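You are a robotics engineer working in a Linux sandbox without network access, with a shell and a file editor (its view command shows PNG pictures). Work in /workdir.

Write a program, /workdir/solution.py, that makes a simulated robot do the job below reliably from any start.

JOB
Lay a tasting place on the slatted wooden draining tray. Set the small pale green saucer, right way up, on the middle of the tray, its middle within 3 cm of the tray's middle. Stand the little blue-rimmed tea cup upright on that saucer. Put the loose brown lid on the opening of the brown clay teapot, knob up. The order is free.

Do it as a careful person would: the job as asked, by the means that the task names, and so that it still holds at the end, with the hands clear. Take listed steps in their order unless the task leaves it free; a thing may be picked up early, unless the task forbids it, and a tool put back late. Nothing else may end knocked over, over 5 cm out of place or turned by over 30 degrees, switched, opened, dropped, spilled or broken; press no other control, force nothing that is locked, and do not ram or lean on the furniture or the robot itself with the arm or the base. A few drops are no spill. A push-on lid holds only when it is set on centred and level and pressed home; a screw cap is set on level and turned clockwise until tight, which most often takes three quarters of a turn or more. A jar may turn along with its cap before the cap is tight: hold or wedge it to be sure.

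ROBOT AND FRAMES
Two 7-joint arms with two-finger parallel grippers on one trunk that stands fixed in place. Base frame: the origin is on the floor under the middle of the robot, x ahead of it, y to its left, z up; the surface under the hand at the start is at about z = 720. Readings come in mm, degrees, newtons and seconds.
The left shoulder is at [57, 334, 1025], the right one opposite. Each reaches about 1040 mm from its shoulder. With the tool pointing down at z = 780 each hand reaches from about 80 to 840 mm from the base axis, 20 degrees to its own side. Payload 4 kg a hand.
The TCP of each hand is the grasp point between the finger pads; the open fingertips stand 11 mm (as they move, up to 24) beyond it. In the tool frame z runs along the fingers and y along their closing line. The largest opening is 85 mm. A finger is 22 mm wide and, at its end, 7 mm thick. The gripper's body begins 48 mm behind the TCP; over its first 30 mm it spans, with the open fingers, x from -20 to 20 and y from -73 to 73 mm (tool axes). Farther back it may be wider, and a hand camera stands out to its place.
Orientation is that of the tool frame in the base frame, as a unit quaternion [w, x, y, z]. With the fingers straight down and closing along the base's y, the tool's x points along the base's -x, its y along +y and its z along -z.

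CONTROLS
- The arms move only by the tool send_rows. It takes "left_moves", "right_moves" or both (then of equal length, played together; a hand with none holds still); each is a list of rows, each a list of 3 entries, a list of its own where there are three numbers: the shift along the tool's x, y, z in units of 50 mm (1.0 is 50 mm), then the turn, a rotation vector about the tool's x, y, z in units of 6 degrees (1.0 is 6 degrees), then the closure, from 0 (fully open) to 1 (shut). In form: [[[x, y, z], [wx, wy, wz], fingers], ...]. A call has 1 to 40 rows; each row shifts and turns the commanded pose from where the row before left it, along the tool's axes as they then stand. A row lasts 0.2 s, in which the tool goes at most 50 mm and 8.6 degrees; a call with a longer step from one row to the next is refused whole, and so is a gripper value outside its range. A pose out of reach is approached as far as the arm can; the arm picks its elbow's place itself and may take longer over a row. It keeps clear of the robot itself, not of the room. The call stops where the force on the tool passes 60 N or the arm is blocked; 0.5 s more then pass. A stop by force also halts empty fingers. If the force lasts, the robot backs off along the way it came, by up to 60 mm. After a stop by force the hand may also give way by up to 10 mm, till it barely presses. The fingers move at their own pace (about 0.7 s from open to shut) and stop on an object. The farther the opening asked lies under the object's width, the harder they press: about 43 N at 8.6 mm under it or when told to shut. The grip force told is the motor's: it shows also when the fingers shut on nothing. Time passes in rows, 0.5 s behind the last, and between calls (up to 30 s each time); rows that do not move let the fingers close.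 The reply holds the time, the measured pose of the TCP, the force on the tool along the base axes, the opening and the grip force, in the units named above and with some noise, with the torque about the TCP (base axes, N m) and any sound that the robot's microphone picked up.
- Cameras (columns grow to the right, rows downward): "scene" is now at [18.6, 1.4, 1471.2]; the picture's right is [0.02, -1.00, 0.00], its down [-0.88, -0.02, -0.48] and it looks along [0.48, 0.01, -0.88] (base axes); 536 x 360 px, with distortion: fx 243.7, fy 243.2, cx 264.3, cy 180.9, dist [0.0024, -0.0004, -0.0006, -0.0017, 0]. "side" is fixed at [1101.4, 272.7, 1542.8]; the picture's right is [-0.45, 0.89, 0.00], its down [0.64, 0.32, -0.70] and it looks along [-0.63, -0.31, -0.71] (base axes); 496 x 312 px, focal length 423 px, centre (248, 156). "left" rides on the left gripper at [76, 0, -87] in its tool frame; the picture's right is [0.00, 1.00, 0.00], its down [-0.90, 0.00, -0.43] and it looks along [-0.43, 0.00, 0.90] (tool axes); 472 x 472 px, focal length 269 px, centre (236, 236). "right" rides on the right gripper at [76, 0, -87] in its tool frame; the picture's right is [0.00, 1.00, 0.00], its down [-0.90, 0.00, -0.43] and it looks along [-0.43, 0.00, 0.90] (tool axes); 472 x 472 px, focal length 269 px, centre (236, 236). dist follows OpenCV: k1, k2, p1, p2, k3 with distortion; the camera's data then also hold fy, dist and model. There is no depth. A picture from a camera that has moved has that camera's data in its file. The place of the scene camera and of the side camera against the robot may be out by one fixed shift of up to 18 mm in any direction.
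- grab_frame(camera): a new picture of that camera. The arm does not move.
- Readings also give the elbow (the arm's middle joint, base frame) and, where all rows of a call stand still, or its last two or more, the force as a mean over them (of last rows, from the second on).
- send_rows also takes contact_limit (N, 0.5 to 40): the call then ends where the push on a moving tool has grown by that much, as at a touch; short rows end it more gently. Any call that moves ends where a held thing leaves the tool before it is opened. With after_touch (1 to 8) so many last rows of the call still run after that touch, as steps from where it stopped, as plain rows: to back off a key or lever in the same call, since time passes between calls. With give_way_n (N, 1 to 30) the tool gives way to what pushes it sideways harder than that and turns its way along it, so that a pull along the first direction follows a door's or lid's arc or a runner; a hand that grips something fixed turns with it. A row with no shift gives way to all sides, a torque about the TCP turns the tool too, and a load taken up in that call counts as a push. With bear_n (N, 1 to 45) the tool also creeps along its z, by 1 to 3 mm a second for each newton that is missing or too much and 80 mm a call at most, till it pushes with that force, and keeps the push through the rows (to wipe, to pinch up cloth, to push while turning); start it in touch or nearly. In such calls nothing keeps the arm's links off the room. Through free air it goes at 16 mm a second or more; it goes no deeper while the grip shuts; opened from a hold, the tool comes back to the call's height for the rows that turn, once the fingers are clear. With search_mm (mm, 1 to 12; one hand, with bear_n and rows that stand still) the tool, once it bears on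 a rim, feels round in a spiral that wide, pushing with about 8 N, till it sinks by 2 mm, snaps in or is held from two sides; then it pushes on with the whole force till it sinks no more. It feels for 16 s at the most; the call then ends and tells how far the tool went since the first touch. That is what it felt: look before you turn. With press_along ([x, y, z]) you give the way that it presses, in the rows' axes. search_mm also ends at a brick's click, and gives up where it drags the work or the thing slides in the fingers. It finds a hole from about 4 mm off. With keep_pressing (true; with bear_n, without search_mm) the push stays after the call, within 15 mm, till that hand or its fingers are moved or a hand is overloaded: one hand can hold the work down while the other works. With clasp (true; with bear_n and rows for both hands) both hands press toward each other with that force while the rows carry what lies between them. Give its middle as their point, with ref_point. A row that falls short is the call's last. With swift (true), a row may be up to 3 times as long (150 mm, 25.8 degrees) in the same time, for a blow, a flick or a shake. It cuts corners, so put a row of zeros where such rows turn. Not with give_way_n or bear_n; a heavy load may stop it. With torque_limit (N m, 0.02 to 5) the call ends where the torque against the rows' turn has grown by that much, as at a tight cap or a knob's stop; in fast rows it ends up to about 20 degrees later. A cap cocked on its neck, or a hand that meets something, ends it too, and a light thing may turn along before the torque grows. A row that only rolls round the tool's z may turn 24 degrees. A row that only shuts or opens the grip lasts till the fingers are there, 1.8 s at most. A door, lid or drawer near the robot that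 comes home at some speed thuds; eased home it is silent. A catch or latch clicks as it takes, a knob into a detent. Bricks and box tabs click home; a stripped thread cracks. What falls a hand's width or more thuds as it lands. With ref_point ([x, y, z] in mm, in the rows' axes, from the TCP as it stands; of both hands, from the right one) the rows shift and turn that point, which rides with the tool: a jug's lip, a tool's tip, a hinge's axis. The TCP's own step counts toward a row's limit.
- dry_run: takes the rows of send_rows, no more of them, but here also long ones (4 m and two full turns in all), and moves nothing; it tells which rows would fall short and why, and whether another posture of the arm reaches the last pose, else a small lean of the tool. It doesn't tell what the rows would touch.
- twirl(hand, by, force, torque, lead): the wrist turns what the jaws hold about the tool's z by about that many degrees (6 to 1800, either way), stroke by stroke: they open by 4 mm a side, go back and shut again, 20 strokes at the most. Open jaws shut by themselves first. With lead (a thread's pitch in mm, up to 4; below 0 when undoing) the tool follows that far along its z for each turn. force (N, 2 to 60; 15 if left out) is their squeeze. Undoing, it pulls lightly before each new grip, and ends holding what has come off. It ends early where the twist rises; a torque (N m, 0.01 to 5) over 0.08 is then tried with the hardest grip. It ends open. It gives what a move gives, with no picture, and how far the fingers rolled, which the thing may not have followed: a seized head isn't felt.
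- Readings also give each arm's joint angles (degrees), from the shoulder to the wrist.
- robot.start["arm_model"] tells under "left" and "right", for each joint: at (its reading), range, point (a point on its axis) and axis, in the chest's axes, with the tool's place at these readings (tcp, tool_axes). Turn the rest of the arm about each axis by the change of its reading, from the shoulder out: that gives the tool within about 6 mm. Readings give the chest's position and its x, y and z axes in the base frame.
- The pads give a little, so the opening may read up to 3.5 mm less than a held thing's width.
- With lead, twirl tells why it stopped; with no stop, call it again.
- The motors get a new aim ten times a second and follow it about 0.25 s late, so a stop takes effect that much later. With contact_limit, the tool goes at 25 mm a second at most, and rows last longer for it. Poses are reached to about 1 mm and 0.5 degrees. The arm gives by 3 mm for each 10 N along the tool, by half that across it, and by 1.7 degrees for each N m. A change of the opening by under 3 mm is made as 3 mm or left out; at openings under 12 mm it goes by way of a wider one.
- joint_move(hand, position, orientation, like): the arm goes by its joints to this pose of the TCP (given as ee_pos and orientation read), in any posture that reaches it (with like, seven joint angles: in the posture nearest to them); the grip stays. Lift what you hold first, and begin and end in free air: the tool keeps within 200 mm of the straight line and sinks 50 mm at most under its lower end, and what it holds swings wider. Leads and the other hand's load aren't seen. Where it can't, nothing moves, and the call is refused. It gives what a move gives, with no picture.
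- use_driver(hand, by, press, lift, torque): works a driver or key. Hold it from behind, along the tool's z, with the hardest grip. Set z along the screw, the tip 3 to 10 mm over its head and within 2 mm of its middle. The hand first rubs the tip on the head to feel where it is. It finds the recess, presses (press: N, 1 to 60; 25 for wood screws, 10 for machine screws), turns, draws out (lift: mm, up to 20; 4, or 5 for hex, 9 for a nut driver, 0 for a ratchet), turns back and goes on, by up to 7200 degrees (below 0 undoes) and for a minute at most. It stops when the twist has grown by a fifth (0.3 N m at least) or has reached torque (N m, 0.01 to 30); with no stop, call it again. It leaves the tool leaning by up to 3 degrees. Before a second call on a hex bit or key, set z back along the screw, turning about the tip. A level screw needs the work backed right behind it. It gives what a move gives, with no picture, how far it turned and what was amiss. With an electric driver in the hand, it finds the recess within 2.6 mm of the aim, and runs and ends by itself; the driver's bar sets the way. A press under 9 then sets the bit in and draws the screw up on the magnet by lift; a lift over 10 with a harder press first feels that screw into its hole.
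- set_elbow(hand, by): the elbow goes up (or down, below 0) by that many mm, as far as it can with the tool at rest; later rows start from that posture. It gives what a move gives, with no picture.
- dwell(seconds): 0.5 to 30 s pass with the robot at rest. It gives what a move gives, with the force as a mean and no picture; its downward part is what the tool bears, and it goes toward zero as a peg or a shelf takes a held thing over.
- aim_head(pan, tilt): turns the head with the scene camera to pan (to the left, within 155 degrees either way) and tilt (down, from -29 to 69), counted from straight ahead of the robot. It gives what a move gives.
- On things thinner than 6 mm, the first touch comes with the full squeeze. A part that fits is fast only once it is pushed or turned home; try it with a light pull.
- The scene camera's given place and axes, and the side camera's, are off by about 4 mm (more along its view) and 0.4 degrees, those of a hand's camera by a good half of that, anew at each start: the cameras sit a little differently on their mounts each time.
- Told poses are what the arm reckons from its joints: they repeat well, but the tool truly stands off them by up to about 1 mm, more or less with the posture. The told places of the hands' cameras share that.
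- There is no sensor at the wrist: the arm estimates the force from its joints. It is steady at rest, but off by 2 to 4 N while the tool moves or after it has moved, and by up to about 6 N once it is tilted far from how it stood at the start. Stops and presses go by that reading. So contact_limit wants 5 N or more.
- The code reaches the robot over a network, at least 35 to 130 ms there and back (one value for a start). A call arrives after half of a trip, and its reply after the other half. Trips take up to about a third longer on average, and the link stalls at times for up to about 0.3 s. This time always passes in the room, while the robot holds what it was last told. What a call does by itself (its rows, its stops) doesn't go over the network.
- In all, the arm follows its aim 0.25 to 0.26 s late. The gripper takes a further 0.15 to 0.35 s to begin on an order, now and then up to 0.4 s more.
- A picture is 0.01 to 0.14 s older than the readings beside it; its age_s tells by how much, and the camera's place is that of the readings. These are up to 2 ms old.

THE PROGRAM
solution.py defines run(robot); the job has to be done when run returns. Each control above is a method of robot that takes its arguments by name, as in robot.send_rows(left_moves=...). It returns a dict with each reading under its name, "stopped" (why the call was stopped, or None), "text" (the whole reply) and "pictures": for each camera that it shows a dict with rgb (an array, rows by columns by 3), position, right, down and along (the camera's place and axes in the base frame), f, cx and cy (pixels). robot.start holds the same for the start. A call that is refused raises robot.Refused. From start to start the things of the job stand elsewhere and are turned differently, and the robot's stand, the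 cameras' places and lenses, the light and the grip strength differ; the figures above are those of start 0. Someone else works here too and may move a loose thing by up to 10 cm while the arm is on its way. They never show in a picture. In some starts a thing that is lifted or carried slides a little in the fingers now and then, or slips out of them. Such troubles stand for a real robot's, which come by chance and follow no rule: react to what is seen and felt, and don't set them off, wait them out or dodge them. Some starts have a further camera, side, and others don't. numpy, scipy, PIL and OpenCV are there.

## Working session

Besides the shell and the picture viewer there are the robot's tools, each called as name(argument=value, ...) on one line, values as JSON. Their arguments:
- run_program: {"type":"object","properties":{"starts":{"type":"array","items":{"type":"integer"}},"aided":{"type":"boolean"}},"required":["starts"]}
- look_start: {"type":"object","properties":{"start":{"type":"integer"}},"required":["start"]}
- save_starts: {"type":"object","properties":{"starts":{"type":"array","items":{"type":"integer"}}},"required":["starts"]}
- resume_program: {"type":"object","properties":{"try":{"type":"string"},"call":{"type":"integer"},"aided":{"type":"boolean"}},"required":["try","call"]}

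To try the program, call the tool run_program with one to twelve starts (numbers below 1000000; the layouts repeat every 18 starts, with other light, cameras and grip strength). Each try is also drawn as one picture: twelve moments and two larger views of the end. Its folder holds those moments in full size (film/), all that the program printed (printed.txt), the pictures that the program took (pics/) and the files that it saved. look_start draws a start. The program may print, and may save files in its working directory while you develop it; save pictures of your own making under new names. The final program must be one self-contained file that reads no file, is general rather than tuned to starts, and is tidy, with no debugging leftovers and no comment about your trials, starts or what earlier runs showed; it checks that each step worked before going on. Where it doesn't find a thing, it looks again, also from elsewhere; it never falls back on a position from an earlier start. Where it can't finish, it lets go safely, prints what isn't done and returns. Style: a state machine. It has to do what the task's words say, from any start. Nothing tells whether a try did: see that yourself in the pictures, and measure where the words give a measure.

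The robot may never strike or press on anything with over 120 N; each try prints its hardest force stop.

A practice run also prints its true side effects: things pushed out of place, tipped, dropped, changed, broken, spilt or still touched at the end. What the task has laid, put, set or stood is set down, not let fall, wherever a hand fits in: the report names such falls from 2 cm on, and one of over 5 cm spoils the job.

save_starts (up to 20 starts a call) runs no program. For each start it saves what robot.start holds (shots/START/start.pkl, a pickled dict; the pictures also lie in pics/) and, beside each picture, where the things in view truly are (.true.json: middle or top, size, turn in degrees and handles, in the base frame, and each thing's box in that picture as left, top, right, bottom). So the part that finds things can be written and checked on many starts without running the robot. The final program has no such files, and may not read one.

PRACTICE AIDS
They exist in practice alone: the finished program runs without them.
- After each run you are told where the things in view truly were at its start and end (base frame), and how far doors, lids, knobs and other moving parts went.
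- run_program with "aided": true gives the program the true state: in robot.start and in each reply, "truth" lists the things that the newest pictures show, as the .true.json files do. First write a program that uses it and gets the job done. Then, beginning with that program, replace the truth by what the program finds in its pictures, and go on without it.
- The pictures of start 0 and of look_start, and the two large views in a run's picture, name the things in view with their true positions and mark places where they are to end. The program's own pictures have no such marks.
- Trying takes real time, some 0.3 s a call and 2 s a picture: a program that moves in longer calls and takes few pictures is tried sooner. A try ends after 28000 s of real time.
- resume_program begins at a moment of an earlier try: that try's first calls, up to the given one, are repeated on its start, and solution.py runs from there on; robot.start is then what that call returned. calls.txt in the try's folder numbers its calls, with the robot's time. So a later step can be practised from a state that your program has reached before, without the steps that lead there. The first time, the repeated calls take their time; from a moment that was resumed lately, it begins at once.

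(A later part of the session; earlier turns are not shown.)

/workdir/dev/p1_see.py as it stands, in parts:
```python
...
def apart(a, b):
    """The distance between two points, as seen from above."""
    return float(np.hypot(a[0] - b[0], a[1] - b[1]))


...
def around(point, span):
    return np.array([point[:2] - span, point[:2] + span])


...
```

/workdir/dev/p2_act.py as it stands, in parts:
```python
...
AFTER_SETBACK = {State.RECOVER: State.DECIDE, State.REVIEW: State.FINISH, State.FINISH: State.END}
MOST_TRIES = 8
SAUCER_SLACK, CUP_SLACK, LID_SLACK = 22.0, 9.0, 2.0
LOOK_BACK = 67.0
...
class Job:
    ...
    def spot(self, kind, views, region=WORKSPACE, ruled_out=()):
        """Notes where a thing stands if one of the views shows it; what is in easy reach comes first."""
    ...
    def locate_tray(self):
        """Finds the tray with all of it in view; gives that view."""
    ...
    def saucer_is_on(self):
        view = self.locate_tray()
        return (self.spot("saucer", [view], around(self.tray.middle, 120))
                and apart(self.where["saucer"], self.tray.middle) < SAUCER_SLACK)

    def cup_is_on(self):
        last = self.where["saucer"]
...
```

```bash
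cd /workdir && cat dev/p3_dev.py dev/build.sh dev/lg.sh dev/x_drop.py dev/x_drop_lid.py dev/mont.py
```

```text
# ======== DEV ONLY
import pickle, builtins, traceback, time
np.set_printoptions(precision=1, suppress=True, linewidth=200)
LOG = open('log.txt', 'w')
def log(*a): builtins.print(*a, file=LOG, flush=True)
def print(*a): builtins.print(*a); log('PRINT', *a)
TRUTH = {}; CUR = {'state': 'init', 'n': 0, 'calls': 0}
NAMES = {'lid': 'teapot lid', 'pot': 'clay teapot', 'cup': 'tea cup', 'saucer': 'saucer'}
def tr(k):
    t = TRUTH.get(NAMES[k]); return t and (t['centre'], t['tilt'])
class Spy:
    def __init__(s, r): s.r = r; s.start = r.start; s.Refused = r.Refused; s.last = r.start; s.note(r.start)
    def note(s, rep):
        for t in rep.get('truth') or []: TRUTH[t['name']] = t
    def __getattr__(s, name):
        def call(**k):
            rep = getattr(s.r, name)(**k); CUR['calls'] += 1; s.note(rep)
            if name == 'grab_frame':
                CUR['n'] += 1; cam = k['camera']; f = '%02d_%s.pkl' % (CUR['n'], CUR['state'])
                seen = [t['name'] for t in rep.get('truth') or []]
                pickle.dump({'pic': rep['pictures'][cam], 'truth': dict(TRUTH), 'seen': seen, 'cam': cam, 'read': {a: v for a, v in s.last.items() if a not in ('pictures', 'truth', 'arm_model')}}, open(f, 'wb'))
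                log('  PIC', CUR['calls'], f, cam, [(a, tr(a)) for a in NAMES if NAMES[a] in seen])
            elif name == 'dry_run':
                if 'fall short' in rep['text']: log('  dry', rep['text'][:200])
            else:
                s.last = rep; h = k.get('hand') or ('left' if 'left_moves' in k else 'right')
                extra = [l for l in rep['text'].split('\n') if 'out of reach' in l or 'sound' in l or 'heard' in l]
                log('  %d %s %s t%.0f' % (CUR['calls'], name[:4], h, rep['t']), rep[h + '_ee_pos'], 'F', rep[h + '_ft_force'], 'w', rep[h + '_width'], 'n', len(k.get(h + '_moves', [])), (rep['stopped'] or '')[:100], *extra)
            return rep
        return call
def wrap(name, show):
    f = getattr(Job, name)
    def g(self, *a, **k):
        r = f(self, *a, **k); show(self, a, r); return r
    setattr(Job, name, g)
def wrap_state(name):
    f = getattr(Job, name)
    def g(self):
        CUR['state'] = name; log('STATE', name, 'call', CUR['calls']); return f(self)
    setattr(Job, name, g)
for _s in State:
    if _s is not State.END: wrap_state(_s.name.lower())
wrap('spot', lambda s, a, r: log('  SPOT', a[0], r, s.where.get(a[0]), tr(a[0]), s.lying if a[0] == 'cup' else ''))
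wrap('spot_tray', lambda s, a, r: log('  TRAY', s.tray, TRUTH.get('slatted tea tray', {}).get('centre')))
wrap('measure', lambda s, a, r: log('  MEAS', a[1], r, 'exp', a[2], tr(a[1])))
wrap('choose_load', lambda s, a, r: log('  LOAD', r.kind, r.grasp.hand.name, 'roll', r.grasp.roll, 'tilt', r.grasp.tilt, 'hd %.0f %.0f' % (r.heading, r.goal_heading)))
wrap('lower', lambda s, a, r: log('  GAP', s.load.kind, '%.1f' % r, 'xyerr', (s.load.grasp.held_place() - a[0])[:2]))
wrap('remeasure_lid', lambda s, a, r: log('  INHAND', s.load.grasp.tcp))
wrap('clear_spot', lambda s, a, r: log('  CLEAR', a[0], s.where[a[0]], r))
wrap('verify', lambda s, a, r: log('  VERIFY', a[0], r))
def run(robot):
    t0 = time.process_time()
    try: Job(Spy(robot)).run()
    except Exception:
        log(traceback.format_exc()); raise
    log('CPU', time.process_time() - t0)
#!/bin/bash
cd /workdir
if [ "$1" = final ]; then cat dev/p1_see.py dev/p2_act.py > solution.py; else cat dev/p1_see.py dev/p2_act.py dev/p3_dev.py $1 > solution.py; fi
python3 -c "import ast;ast.parse(open('solution.py').read())"; wc -l solution.py
#!/bin/bash
# compact log
sed -e "s/\[('lid', //; s/('pot', /P/; s/('cup', /C/; s/('saucer', /S/; s/\.0\b//g; s/stopped in row/STOP/; s/: the force on the tool changed.*/ force/; s/ (right hand)//; s/ (left hand)//; s/ send / /" $1/log.txt | cut -c1-${2:-200}


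# dev: let go of the load part way, to try the recoveries
_carry = Job.carry
_DROPS = {'n': 0}
def _dropping(self, end, heading):
    kind, grasp, hand = self.load.kind, self.load.grasp, self.hand
    if kind != DROP_KIND or _DROPS['n'] >= DROP_COUNT or CUR['state'] == 'recover':
        return _carry(self, end, heading)
    _DROPS['n'] += 1
    rng = np.random.default_rng(int(self.robot.start['left_ee_pos'][0] * 10) + _DROPS['n'])
    start = grasp.held_place()
    way = grasp.way(start, grasp.heading(hand.rot), end, heading, 60)
    if DROP_AT == 'edge':
        d = rng.uniform(*DROP_RANGE)
        if self.tray.outside(start) < d:
            _DROPS['n'] -= 1
            return _carry(self, at(load_home(self), end[2]), self.load.heading) or (_ for _ in ()).throw(Setback('dev back'))
        point, angle = min(way, key=lambda w: abs(self.tray.outside(w[0]) - d))
    else:
        point, angle = way[int(59 * rng.uniform(*DROP_RANGE))]
    tops = [p[2] + SHAPES[o].top for o, p in self.where.items() if o != kind and apart(point, p) < SHAPES[o].spread + 80]
    z = max([TRAY_TOP, *tops]) + 18 + HANDLING[kind].sag
    _carry(self, at(point, z), angle)
    log('DROP', kind, point, 'outside %.0f' % self.tray.outside(point))
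    if DROP_TILT:
        a = rng.uniform(*DROP_TILT) * rng.choice([-1, 1]); log('  TILTED %.0f' % a)
        hand.go((hand.pos, hand.rot @ Rotation.from_euler('y', a, degrees=True).as_matrix()))
    hand.grip(min(OPEN, hand.width + (45 if kind == 'saucer' else 25)))
    if kind == 'saucer':
        hand.go((hand.pos - 30 * hand.rot[:, 2], hand.rot), step=30)
    raise Setback('dev drop')
HOME = {}; DROP_TILT = None
def load_home(self): return HOME[self.load.kind]
_sv = Job.survey
def _survey(self):
    r = _sv(self); HOME.update(self.where); return r
Job.survey = _survey
Job.carry = _dropping

for _k in ('saucer', 'cup'): del STEPS[_k]
MOST_TRIES = 5
DROP_KIND, DROP_COUNT, DROP_AT, DROP_RANGE, DROP_TILT = 'lid', 2, 'share', (0.0, 1.0), (0, 30)
import sys,pickle
from PIL import Image
import numpy as np
def load(f):
    if f.endswith('.pkl'): return Image.fromarray(pickle.load(open(f,'rb'))['pic']['rgb'])
    return Image.open(f).convert('RGB')
out,cols,scale=sys.argv[1],int(sys.argv[2]),float(sys.argv[3])
ims=[load(f) for f in sys.argv[4:]]
ims=[i.resize((int(i.width*scale),int(i.height*scale)),Image.LANCZOS) for i in ims]
w=max(i.width for i in ims);h=max(i.height for i in ims)
W=Image.new('RGB',(w*cols,h*((len(ims)+cols-1)//cols)))
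for k,i in enumerate(ims): W.paste(i,((k%cols)*w,(k//cols)*h))
W.save(out)
```

```bash
cd /workdir && ls runs/023_start253 && dev/lg.sh runs/023_start253 190 | tail -90
```

```text
01_survey.pkl
02_survey.pkl
03_survey.pkl
04_pick_lid.pkl
05_pick_lid.pkl
06_pick_lid.pkl
07_pick_lid.pkl
08_pick_lid.pkl
09_pick_lid.pkl
10_pick_lid.pkl
11_pick_lid.pkl
12_pick_lid.pkl
13_pick_lid.pkl
14_pick_lid.pkl
15_pick_lid.pkl
16_pick_lid.pkl
17_pick_lid.pkl
18_pick_lid.pkl
19_pick_lid.pkl
20_pick_lid.pkl
21_pick_lid.pkl
22_pick_lid.pkl
23_pick_lid.pkl
calls.txt
film
film.png
log.txt
pics
printed.txt
solution.py
  PIC 34 09_pick_lid.pkl left ([407, 126, 740], 0)), P([427, 332, 760], 0)), C([419, -85, 741], 0)), S([414, -250, 726], 0))]
  MEAS lid [407.2 126.1 717.5] exp [404.3 126.5 720. ] ([407, 126, 740], 0)
  35 left t66 [406.9, 125.4, 824.9] F [-0.4, -0.3, -0.8] w 45.2 n 5 
  36 left t69 [408.1, 126.7, 770.4] F [-0.4, -0.9, -0.9] w 45.2 n 11 
  PIC 37 10_pick_lid.pkl left ([407, 126, 740], 0)), P([427, 332, 760], 0)), C([419, -85, 741], 0)), S([414, -250, 726], 0))]
  MEAS lid [407.2 126.4 719.2] exp [407.2 126.1 720. ] ([407, 126, 740], 0)
  38 left t71 [408.1, 126.5, 770] F [-0.7, -0.7, -0.7] w 19.6 n 2 
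STATE seat_lid call 38
  39 left t72 [408.4, 126.7, 804] F [-0.8, 1.5, -0.8] w 0 n 6 STOP 4: the held thing left the tool; the commanded pose is now the measured o
PRINT SEAT_LID: STOP 4: the held thing left the tool; the commanded pose is now the measured one
STATE recover call 39
  40 left t73 [408.3, 126.8, 804] F [-0.6, 1.7, -0.7] w 20 n 2 
  41 left t75 [408.4, 126.7, 844.5] F [1.4, 1.2, -0.2] w 20 n 5 
STATE decide call 41
STATE pick_lid call 41
  42 left t79 [411.5, 305.9, 908.7] F [0.9, -0.8, -0.2] w 84.8 n 17 
  PIC 43 11_pick_lid.pkl left ([407, 127, 740], 0)), P([427, 332, 760], 0)), C([419, -85, 741], 0)), S([414, -250, 726], 0))]
  SPOT pot True [428.  335.7 720. ] ([427, 332, 760], 0) 
  44 left t82 [419.7, 470.1, 1040.6] F [-1.7, -0.2, 0.7] w 84.8 n 12 
  45 right t86 [375.1, 127.1, 909.1] F [-0.1, 0.7, 0.2] w 85.3 n 18 
  PIC 46 12_pick_lid.pkl right ([407, 127, 740], 0)), P([427, 332, 760], 0)), C([419, -85, 741], 0)), S([414, -250, 726], 0))]
  SPOT lid True [404.1 127.  720. ] ([407, 127, 740], 0) 
  47 right t91 [422.3, -469.9, 1038.6] F [0.1, 0.6, 1.1] w 85.3 n 18 
  LOAD lid left roll 180 tilt 0 hd -31 0
  49 left t94 [344.8, 161.5, 834.6] F [-0.3, 0.6, -0.1] w 84.8 n 12 
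  PIC 50 13_pick_lid.pkl left ([407, 127, 740], 0)), P([427, 332, 760], 0)), C([419, -85, 741], 0)), S([414, -250, 726], 0))]
  MEAS lid [407.  126.8 717.7] exp [404.1 127.  720. ] ([407, 127, 740], 0)
  51 left t96 [406.8, 126.7, 826.2] F [0.4, -0.3, -0.2] w 44.8 n 5 
  52 left t98 [407.2, 126.9, 769.3] F [2.1, -0.4, -0.3] w 44.8 n 12 
  PIC 53 14_pick_lid.pkl left ([432, 69, 740], 0)), P([427, 332, 760], 0)), C([419, -85, 741], 0)), S([414, -250, 726], 0))]
PRINT PICK_LID: the lid is not where it was
STATE recover call 53
  54 left t100 [407.3, 127, 810.1] F [0.3, 0, -0.6] w 44.8 n 5 
STATE decide call 54
STATE pick_lid call 54
  55 left t102 [412.4, 363.7, 908.7] F [-0.4, -2.2, -0.5] w 84.8 n 9 
  PIC 56 15_pick_lid.pkl left ([432, 69, 740], 0)), P([427, 332, 760], 0)), C([419, -85, 741], 0)), S([414, -250, 726], 0))]
  SPOT pot True [428.  333.6 720. ] ([427, 332, 760], 0) 
  57 left t106 [420.3, 469.5, 1040.4] F [-0.2, -0.5, 0.2] w 84.8 n 12 
  58 right t110 [371, 127.3, 910.5] F [0.4, -0.6, 0.8] w 85.3 n 18 
  PIC 59 16_pick_lid.pkl right ([432, 69, 740], 0)), P([427, 332, 760], 0)), C([419, -85, 741], 0)), S([414, -250, 726], 0))]
  SPOT lid True [430.4  68.9 720. ] ([432, 69, 740], 0) 
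  60 right t111 [398.6, 68.2, 909.7] F [-0.5, 1.3, -1.2] w 85.3 n 4 
  PIC 61 17_pick_lid.pkl right ([432, 69, 740], 0)), P([427, 332, 760], 0)), C([419, -85, 741], 0)), S([414, -250, 726], 0))]
  SPOT lid True [430.   69.3 720. ] ([432, 69, 740], 0) 
  62 right t116 [418.4, -469.4, 1040.2] F [-1.1, 0.3, -0.2] w 85.3 n 16 
  LOAD lid left roll 180 tilt 0 hd -35 -0
  64 left t119 [377.7, 108.3, 834.3] F [-0.5, 0, -0.2] w 84.8 n 13 
  PIC 65 18_pick_lid.pkl left ([432, 69, 740], 0)), P([427, 332, 760], 0)), C([419, -85, 741], 0)), S([414, -250, 726], 0))]
  MEAS lid [432.9  68.7 718. ] exp [430.   69.3 720. ] ([432, 69, 740], 0)
  66 left t120 [433.3, 69, 825.5] F [0.9, -0.2, -1.4] w 44.8 n 5 
  67 left t124 [432.8, 68.3, 770.2] F [-1.1, -1, -0.3] w 44.8 n 12 
  PIC 68 19_pick_lid.pkl left ([432, 69, 740], 0)), P([427, 332, 760], 0)), C([419, -85, 741], 0)), S([414, -250, 726], 0))]
  MEAS lid [433.1  68.8 719.3] exp [432.9  68.7 720. ] ([432, 69, 740], 0)
  69 left t125 [432.7, 68.4, 770.2] F [-1.1, -1.1, -0.5] w 19.6 n 2 
STATE seat_lid call 69
  70 left t126 [432.5, 69.4, 803.5] F [-0.8, 0.7, -0.7] w 0 n 6 STOP 4: the held thing left the tool; the commanded pose is now the measured o
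PRINT SEAT_LID: STOP 4: the held thing left the tool; the commanded pose is now the measured one
STATE recover call 70
  71 left t128 [432.2, 69.3, 803.8] F [-0.1, 0.4, -0.4] w 20 n 2 
  72 left t129 [432.3, 69.4, 844] F [-0.6, -0.6, 0.4] w 20 n 4 
STATE decide call 72
STATE pick_lid call 72
  73 left t134 [412.8, 305.7, 909.1] F [1.4, 0.7, 1] w 85.3 n 18 
  PIC 74 20_pick_lid.pkl left ([433, 68, 740], 0)), P([427, 332, 760], 0)), C([419, -85, 741], 0)), S([414, -250, 726], 0))]
  SPOT pot True [428.3 336.  720. ] ([427, 332, 760], 0) 
  75 left t137 [399.4, 69.1, 908.1] F [-0.5, -1.8, 0.4] w 85.3 n 12 
  PIC 76 21_pick_lid.pkl left ([433, 68, 740], 0)), P([427, 332, 760], 0)), C([419, -85, 741], 0)), S([414, -250, 726], 0))]
  SPOT lid True [434.1  67.8 720. ] ([433, 68, 740], 0) 
  LOAD lid left roll 180 tilt 0 hd -35 0
  78 left t140 [379.3, 106.8, 836] F [-0.7, 0.2, 0] w 85.3 n 10 
  PIC 79 22_pick_lid.pkl left ([433, 68, 740], 0)), P([427, 332, 760], 0)), C([419, -85, 741], 0)), S([414, -250, 726], 0))]
  MEAS lid [432.9  67.6 718. ] exp [434.1  67.8 720. ] ([433, 68, 740], 0)
  80 left t141 [432.8, 68.1, 825] F [-0.3, 0.8, -2] w 45.2 n 5 
  81 left t144 [433.4, 67.8, 770.7] F [-3.3, 0, -1.3] w 45.2 n 11 
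  PIC 82 23_pick_lid.pkl left ([433, 68, 740], 0)), P([427, 332, 760], 0)), C([419, -85, 741], 0)), S([414, -250, 726], 0))]
  MEAS lid [433.   67.9 719. ] exp [432.9  67.6 720. ] ([433, 68, 740], 0)
  83 left t146 [433.3, 67.9, 771] F [-3.6, -0.2, -1.2] w 19.2 n 2 
STATE seat_lid call 83
  84 left t148 [433.9, 68, 822.2] F [1, 0, -1.6] w 0 n 6 STOP 6: the held thing left the tool; the commanded pose is now the measured o
PRINT SEAT_LID: STOP 6: the held thing left the tool; the commanded pose is now the measured one
STATE recover call 84
  85 left t149 [434, 68.1, 821.9] F [1.2, 0, -1.8] w 20 n 2 
  86 left t150 [433.4, 68.1, 862.2] F [1.3, 1, 0.2] w 20 n 4 
STATE decide call 86
STATE review call 86
STATE finish call 86
  87 left t153 [420.4, 469.8, 1040.4] F [-0.2, -0.5, 0.9] w 20 n 13 
PRINT Not done: the lid on the teapot.
CPU 4.991155664
```

```bash
cd /workdir && dev/lg.sh runs/023_start253 170 | head -48; for s in 248 249; do echo == $s; dev/lg.sh runs/023_start$s 170 | grep -B4 -A1 "left the tool" | grep -v PIC; done; grep -l "left the tool" runs/*/printed.txt | while read f; do echo $f $(grep -c "left the tool" $f) $(grep "left the tool" $f | cut -d: -f1,2 | tr '\n' ';'); done
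```

```text
STATE survey call 0
  1 left t1 [492.7, 228.4, 977.6] F [0, 0, 0] w 85.3 n 1 
  2 join left t8 [419.8, 470.2, 1040] F [-2, -1.1, 1.1] w 85.3 n 0 
  3 right t9 [484.7, -245.8, 999] F [1.1, 0.5, 0.3] w 85.3 n 1 
  4 join right t15 [420, -469.9, 1039.8] F [0.7, 0.2, 0.3] w 85.3 n 0 
  5 right t18 [566.4, -99.3, 1038.1] F [-1, -1.1, 0.5] w 85.3 n 12 
  PIC 6 01_survey.pkl right ([417, 54, 740], 0)), P([427, 332, 760], 0)), C([419, -85, 741], 0)), S([414, -250, 726], 0))]
  7 right t21 [367.4, -250.5, 1039.4] F [1.3, 1.4, 1] w 85.3 n 9 
  PIC 8 02_survey.pkl right ([417, 54, 740], 0)), P([427, 332, 760], 0)), C([419, -85, 741], 0)), S([414, -250, 726], 0))]
  9 right t23 [421.6, -470, 1040.6] F [0, 1.5, 1.3] w 85.3 n 8 
  10 left t25 [367.2, 249.8, 1038.8] F [-1.3, 0, 0.1] w 85.3 n 8 
  PIC 11 03_survey.pkl left ([417, 54, 740], 0)), P([427, 332, 760], 0)), C([419, -85, 741], 0)), S([414, -250, 726], 0))]
  TRAY Tray(middle=array([635., -50., 755.]), yaw=0) [639, -50, 737]
  SPOT pot True [429. 334. 720.] ([427, 332, 760], 0) 
  SPOT lid True [414.1  48.8 720. ] ([417, 54, 740], 0) 
  SPOT saucer True [ 411.5 -250.2  720. ] ([414, -250, 726], 0) 
  SPOT cup True [416.1 -85.  720. ] ([419, -85, 741], 0) None
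STATE decide call 11
STATE pick_lid call 11
  12 left t31 [382.8, 48.1, 909.9] F [0.1, -0.1, -0.4] w 85.3 n 8 
  PIC 13 04_pick_lid.pkl left ([417, 54, 740], 0)), P([427, 332, 760], 0)), C([419, -85, 741], 0)), S([414, -250, 726], 0))]
  SPOT lid True [418.6  54.  720. ] ([417, 54, 740], 0) 
  LOAD lid left roll 180 tilt 0 hd -38 0
  15 left t34 [365.8, 95, 834.7] F [-1, -0.5, -0.5] w 85.3 n 10 
  PIC 16 05_pick_lid.pkl left ([417, 54, 740], 0)), P([427, 332, 760], 0)), C([419, -85, 741], 0)), S([414, -250, 726], 0))]
  MEAS lid [417.5  54.  718.4] exp [418.6  54.  720. ] ([417, 54, 740], 0)
  17 left t36 [417.3, 53.3, 826.4] F [0.3, 0.1, -0.7] w 45.2 n 5 
  18 left t38 [417.5, 54.7, 770.1] F [-0.1, -0.2, 1] w 45.2 n 12 
  PIC 19 06_pick_lid.pkl left ([417, 54, 740], 0)), P([427, 332, 760], 0)), C([419, -85, 741], 0)), S([414, -250, 726], 0))]
  MEAS lid [417.6  54.4 719.1] exp [417.5  54.  720. ] ([417, 54, 740], 0)
  20 left t41 [418.3, 55, 770.1] F [-0.1, -0.5, 0.9] w 19.6 n 2 
STATE seat_lid call 20
  21 left t42 [417.7, 54.8, 822.5] F [-0.4, 0.2, -0.2] w 19.6 n 6 
  22 left t44 [404.2, 126.1, 822.8] F [-3.1, -0.4, -1.2] w 19.6 n 3 
DROP lid [403.4 125.2 747.2] outside 92
  TILTED 16
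  23 left t45 [404.2, 126.1, 822.6] F [-1, -0.6, 0.4] w 19.6 n 3 
  24 left t46 [404.4, 126.2, 822.9] F [-0.9, -0.4, 1.2] w 44.4 n 2 
PRINT SEAT_LID: dev drop
STATE recover call 24
  25 left t47 [394.6, 131.6, 861.6] F [-1.8, -0.8, 0.4] w 44.4 n 4 
STATE decide call 25
STATE pick_lid call 25
  26 left t50 [413.8, 362.3, 908.4] F [-1.2, -2.3, -0.9] w 85.3 n 8 
  PIC 27 07_pick_lid.pkl left ([407, 126, 740], 0)), P([427, 332, 760], 0)), C([419, -85, 741], 0)), S([414, -250, 726], 0))]
  SPOT pot True [427.7 334.  720. ] ([427, 332, 760], 0) 
  28 left t53 [419.6, 469.6, 1040.6] F [0.4, 0.2, 0.4] w 85.3 n 12 
  29 right t57 [372.8, 125.9, 907.4] F [0.3, -0.8, 1.3] w 85.3 n 18 
== 248
  MEAS lid [426.2  18.8 717.3] exp [426.7  19.1 720. ] ([428, 20, 740], 0)
  33 left t55 [426.2, 18.8, 771.8] F [-1, 0.8, -0.8] w 19.7 n 2 
STATE seat_lid call 33
  34 left t57 [426.8, 18.9, 824.9] F [0.2, 1.3, -2.8] w 19.7 n 6 
  35 left t59 [457.2, 130.3, 824.7] F [-0.4, 0.2, -1.2] w 0 n 6 STOP 6: the held thing left the tool; the commanded pose is now the measured o
PRINT SEAT_LID: STOP 6: the held thing left the tool; the commanded pose is now the measured one
STATE recover call 35
== 249
  MEAS lid [455.8 232.  724.4] exp [453.4 231.2 720. ] ([455, 233, 740], 0)
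  38 left t71 [454.1, 230.9, 771.4] F [0.2, 0.9, 1.9] w 19.6 n 2 
STATE seat_lid call 38
  39 left t72 [453.4, 230.7, 812.5] F [-0.5, 1.8, -0.2] w 0 n 10 STOP 5: the held thing left the tool; the commanded pose is now the measured o
PRINT SEAT_LID: STOP 5: the held thing left the tool; the commanded pose is now the measured one
STATE recover call 39
runs/011_start3/printed.txt 1 LAY_SAUCER: stopped in row 7 (left hand);
runs/012_start17/printed.txt 3 SEAT_LID: stopped in row 7 (left hand);LAY_SAUCER: stopped in row 8 (right hand);LAY_SAUCER: stopped in row 8 (right hand);
runs/013_start11/printed.txt 1 PICK_SAUCER: stopped in row 20 (left hand);
runs/013_start17/printed.txt 1 SEAT_LID: stopped in row 6 (right hand);
runs/013_start8/printed.txt 2 PICK_SAUCER: stopped in row 13 (right hand);PICK_SAUCER: stopped in row 13 (right hand);
runs/014_start1/printed.txt 1 SEAT_LID: stopped in row 6 (left hand);
runs/016_start11/printed.txt 1 PICK_SAUCER: stopped in row 7 (right hand);
runs/016_start4/printed.txt 1 PICK_SAUCER: stopped in row 22 (right hand);
runs/017_start11/printed.txt 1 PICK_SAUCER: stopped in row 10 (left hand);
runs/017_start23/printed.txt 1 PICK_SAUCER: stopped in row 9 (right hand);
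runs/018_start210/printed.txt 2 LAY_SAUCER: stopped in row 13 (right hand);PICK_SAUCER: stopped in row 13 (right hand);
runs/018_start211/printed.txt 3 SEAT_LID: stopped in row 5 (left hand);LAY_SAUCER: stopped in row 7 (right hand);RECOVER: stopped in row 8 (left hand);
runs/019_start216/printed.txt 1 LAY_SAUCER: stopped in row 7 (right hand);
runs/020_start219/printed.txt 1 PICK_SAUCER: stopped in row 5 (right hand);
runs/020_start224/printed.txt 2 LAY_SAUCER: stopped in row 9 (right hand);PICK_SAUCER: stopped in row 13 (right hand);
runs/022_start243/printed.txt 1 STAND_CUP: stopped in row 5 (right hand);
runs/023_start248/printed.txt 1 SEAT_LID: stopped in row 6 (left hand);
runs/023_start249/printed.txt 1 SEAT_LID: stopped in row 5 (left hand);
runs/023_start253/printed.txt 3 SEAT_LID: stopped in row 4 (left hand);SEAT_LID: stopped in row 4 (left hand);SEAT_LID: stopped in row 6 (left hand);
```

```bash
cd /workdir && for s in 247 252; do echo == $s; dev/lg.sh runs/023_start$s 170 | grep -E "DROP|TILTED|PRINT|SPOT lid|LOAD"; ls runs/023_start$s | tr '\n' ' '; done
```

```text
== 247
  SPOT lid True [498.4 152.6 720. ] ([498, 154, 740], 0) 
  SPOT lid True [497.4 153.5 720. ] ([498, 154, 740], 0) 
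  LOAD lid left roll 180 tilt 0 hd -22 -0
PRINT PICK_LID: the lid is not where it was
  SPOT lid True [495.9 211.1 720. ] ([496, 212, 740], 0) 
  SPOT lid True [495.7 210.8 720. ] ([496, 212, 740], 0) 
  LOAD lid left roll 180 tilt 0 hd -16 -0
DROP lid [494.1 226.9 734.5] outside 68
  TILTED 28
PRINT SEAT_LID: dev drop
  SPOT lid True [508.6 218.9 720. ] ([509, 220, 740], 0) 
  LOAD lid left roll 180 tilt 0 hd -14 -0
DROP lid [488.8 317.3 814.3] outside 129
  TILTED 17
PRINT SEAT_LID: dev drop
  SPOT lid False None ([480, 280, 755], 45) 
  SPOT lid False None ([480, 280, 755], 45) 
  SPOT lid True [478.5 275.5 720. ] ([480, 280, 755], 45) 
  SPOT lid False None ([480, 280, 755], 45) 
  SPOT lid False None ([480, 280, 755], 45) 
  SPOT lid False None ([480, 280, 755], 45) 
PRINT PICK_LID: the lid is not to be seen
  SPOT lid False None ([480, 280, 755], 45) 
  SPOT lid True [479.5 278.8 720. ] ([480, 280, 755], 45) 
  SPOT lid False None ([480, 280, 755], 45) 
  SPOT lid False None ([480, 280, 755], 45) 
  SPOT lid False None ([480, 280, 755], 45) 
PRINT PICK_LID: the lid is not to be seen
PRINT Not done: the lid on the teapot.
01_survey.pkl 02_survey.pkl 03_survey.pkl 04_pick_lid.pkl 05_pick_lid.pkl 06_pick_lid.pkl 07_pick_lid.pkl 08_pick_lid.pkl 09_pick_lid.pkl 10_pick_lid.pkl 11_pick_lid.pkl 12_pick_lid.pkl 13_pick_lid.pkl 14_pick_lid.pkl 15_pick_lid.pkl 16_pick_lid.pkl 17_pick_lid.pkl 18_pick_lid.pkl 19_pick_lid.pkl 20_pick_lid.pkl 21_pick_lid.pkl 22_pick_lid.pkl 23_pick_lid.pkl 24_pick_lid.pkl 25_pick_lid.pkl 26_pick_lid.pkl 27_pick_lid.pkl 28_pick_lid.pkl 29_pick_lid.pkl 30_pick_lid.pkl 31_pick_lid.pkl 32_pick_lid.pkl 33_pick_lid.pkl 34_pick_lid.pkl 35_pick_lid.pkl 36_pick_lid.pkl 37_pick_lid.pkl 38_pick_lid.pkl 39_pick_lid.pkl 40_pick_lid.pkl 41_pick_lid.pkl 42_pick_lid.pkl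 43_pick_lid.pkl 44_pick_lid.pkl 45_pick_lid.pkl 46_pick_lid.pkl 47_pick_lid.pkl 48_pick_lid.pkl 49_pick_lid.pkl 50_pick_lid.pkl 51_pick_lid.pkl 52_pick_lid.pkl calls.txt film film.png log.txt pics printed.txt solution.py == 252
  SPOT lid True [417.1 114.5 720. ] ([416, 117, 740], 0) 
  SPOT lid True [416.7 118.  720. ] ([416, 117, 740], 0) 
  LOAD lid left roll 180 tilt 0 hd -31 -2
DROP lid [469.1 283.8 808.9] outside 230
  TILTED 29
PRINT SEAT_LID: dev drop
  SPOT lid True [458.1 266.3 720. ] ([458, 266, 740], 0) 
  LOAD lid left roll 180 tilt 0 hd -10 -2
DROP lid [468.6 288.7 767.2] outside 234
  TILTED 14
PRINT SEAT_LID: dev drop
  SPOT lid True [424.5 280.  720. ] ([425, 281, 741], 130) 
  SPOT lid False None ([425, 281, 741], 130) 
  SPOT lid False None ([425, 281, 741], 130) 
  SPOT lid False None ([425, 281, 741], 130) 
PRINT PICK_LID: the lid is not to be seen
  SPOT lid False None ([425, 281, 741], 130) 
  SPOT lid True [408.1 279.4 720. ] ([425, 281, 741], 130) 
  SPOT lid False None ([425, 281, 741], 130) 
  SPOT lid False None ([425, 281, 741], 130) 
  SPOT lid False None ([425, 281, 741], 130) 
PRINT PICK_LID: the lid is not to be seen
  SPOT lid False None ([425, 281, 741], 130) 
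  SPOT lid True [408.7 279.4 720. ] ([425, 281, 741], 130) 
  SPOT lid False None ([425, 281, 741], 130) 
  SPOT lid False None ([425, 281, 741], 130) 
  SPOT lid False None ([425, 281, 741], 130) 
PRINT PICK_LID: the lid is not to be seen
PRINT Not done: the lid on the teapot.
01_survey.pkl 02_survey.pkl 03_survey.pkl 04_pick_lid.pkl 05_pick_lid.pkl 06_pick_lid.pkl 07_pick_lid.pkl 08_pick_lid.pkl 09_pick_lid.pkl 10_pick_lid.pkl 11_pick_lid.pkl 12_pick_lid.pkl 13_pick_lid.pkl 14_pick_lid.pkl 15_pick_lid.pkl 16_pick_lid.pkl 17_pick_lid.pkl 18_pick_lid.pkl 19_pick_lid.pkl 20_pick_lid.pkl 21_pick_lid.pkl 22_pick_lid.pkl 23_pick_lid.pkl 24_pick_lid.pkl 25_pick_lid.pkl 26_pick_lid.pkl 27_pick_lid.pkl 28_pick_lid.pkl 29_pick_lid.pkl 30_pick_lid.pkl 31_pick_lid.pkl 32_pick_lid.pkl 33_pick_lid.pkl 34_pick_lid.pkl 35_pick_lid.pkl 36_pick_lid.pkl 37_pick_lid.pkl 38_pick_lid.pkl 39_pick_lid.pkl 40_pick_lid.pkl 41_pick_lid.pkl 42_pick_lid.pkl 43_pick_lid.pkl 44_pick_lid.pkl 45_pick_lid.pkl 46_pick_lid.pkl 47_pick_lid.pkl 48_pick_lid.pkl 49_pick_lid.pkl 50_pick_lid.pkl 51_pick_lid.pkl 52_pick_lid.pkl 53_pick_lid.pkl 54_pick_lid.pkl 55_pick_lid.pkl 56_pick_lid.pkl 57_pick_lid.pkl calls.txt film film.png log.txt pics printed.txt solution.py 
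```

```bash
cd /workdir && dev/lg.sh runs/023_start247 120 | grep -B2 "SPOT lid" | grep -A2 -E "PIC" | tail -42 | cut -c1-60; python3 dev/mont.py /tmp/m.png 3 1 runs/023_start247/{18,19,20}_pick_lid.pkl runs/023_start252/{13,14,15}_pick_lid.pkl
```

```text
--
  PIC 58 17_pick_lid.pkl left ([480, 280, 755], 45)), P([557
  SPOT lid False None ([480, 280, 755], 45) 
--
--
  PIC 66 20_pick_lid.pkl left ([480, 280, 755], 45)), P([557
  SPOT lid False None ([480, 280, 755], 45) 
--
--
  PIC 77 25_pick_lid.pkl right ([480, 280, 755], 45)), P([55
  SPOT lid True [478.5 275.5 720. ] ([480, 280, 755], 45) 
  78 right t124 [446.9, 275.4, 908.8] F [1.2, 0.4, -2.5] w 8
  PIC 79 26_pick_lid.pkl right ([480, 280, 755], 45)), P([55
  SPOT lid False None ([480, 280, 755], 45) 
--
--
  PIC 86 29_pick_lid.pkl left ([480, 280, 755], 45)), P([557
  SPOT lid False None ([480, 280, 755], 45) 
--
--
  PIC 97 34_pick_lid.pkl right ([480, 280, 755], 45)), P([55
  SPOT lid False None ([480, 280, 755], 45) 
--
--
  PIC 109 38_pick_lid.pkl left ([480, 280, 755], 45)), P([55
  SPOT lid False None ([480, 280, 755], 45) 
--
--
  PIC 120 43_pick_lid.pkl right ([480, 280, 755], 45)), P([5
  SPOT lid True [479.5 278.8 720. ] ([480, 280, 755], 45) 
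--
--
  PIC 125 44_pick_lid.pkl right ([480, 280, 755], 45)), P([5
  SPOT lid False None ([480, 280, 755], 45) 
--
--
  PIC 132 47_pick_lid.pkl left ([480, 280, 755], 45)), P([55
  SPOT lid False None ([480, 280, 755], 45) 
--
--
  PIC 143 52_pick_lid.pkl right ([480, 280, 755], 45)), P([5
  SPOT lid False None ([480, 280, 755], 45) 
```

View /tmp/m.png

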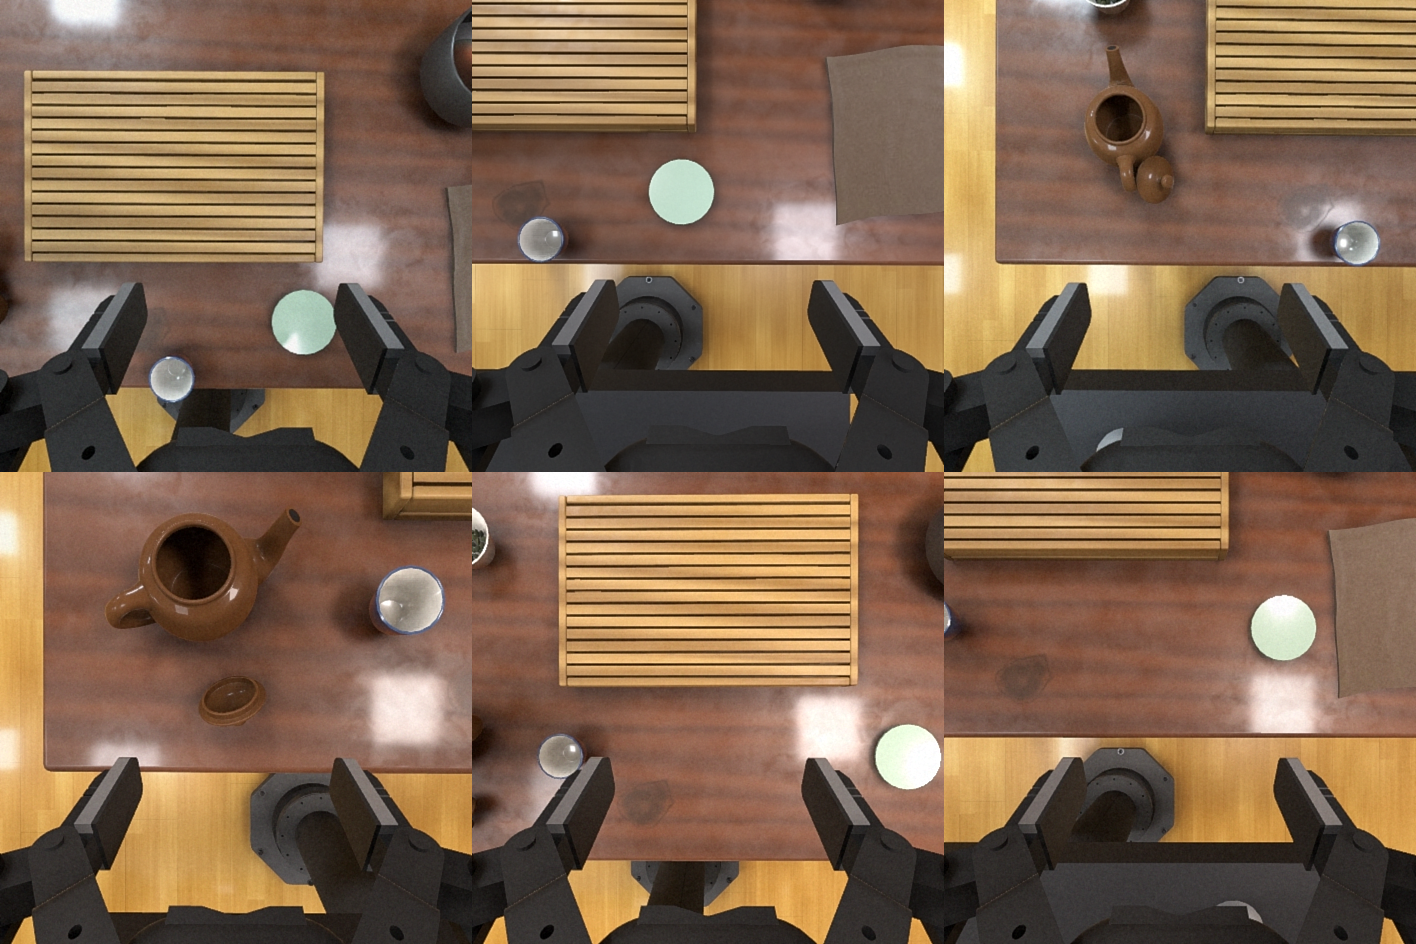

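```bash
cd /workdir && python3 - <<'E'
import re
p='dev/p2_act.py'; s=open(p).read()
s=s.replace("""SAUCER_SLACK, CUP_SLACK, LID_SLACK = 22.0, 9.0, 2.0""","""SAUCER_SLACK, CUP_SLACK, LID_SLACK = 20.0, 9.0, 2.0""")
s=s.replace("""        view = self.locate_tray()
        return (self.spot("saucer", [view], around(self.tray.middle, 120))
                and apart(self.where["saucer"], self.tray.middle) < SAUCER_SLACK)
""","""        view = self.locate_tray()
        slack = SAUCER_SLACK + 5 * ("cup" in self.done)
        return (self.spot("saucer", [view], around(self.tray.middle, 120))
                and apart(self.where["saucer"], self.tray.middle) < slack)
""")
s=s.replace("MOST_TRIES = 8","MOST_TRIES = 10")
open(p,'w').write(s)
E
dev/build.sh
```

```text
1208 solution.py
```

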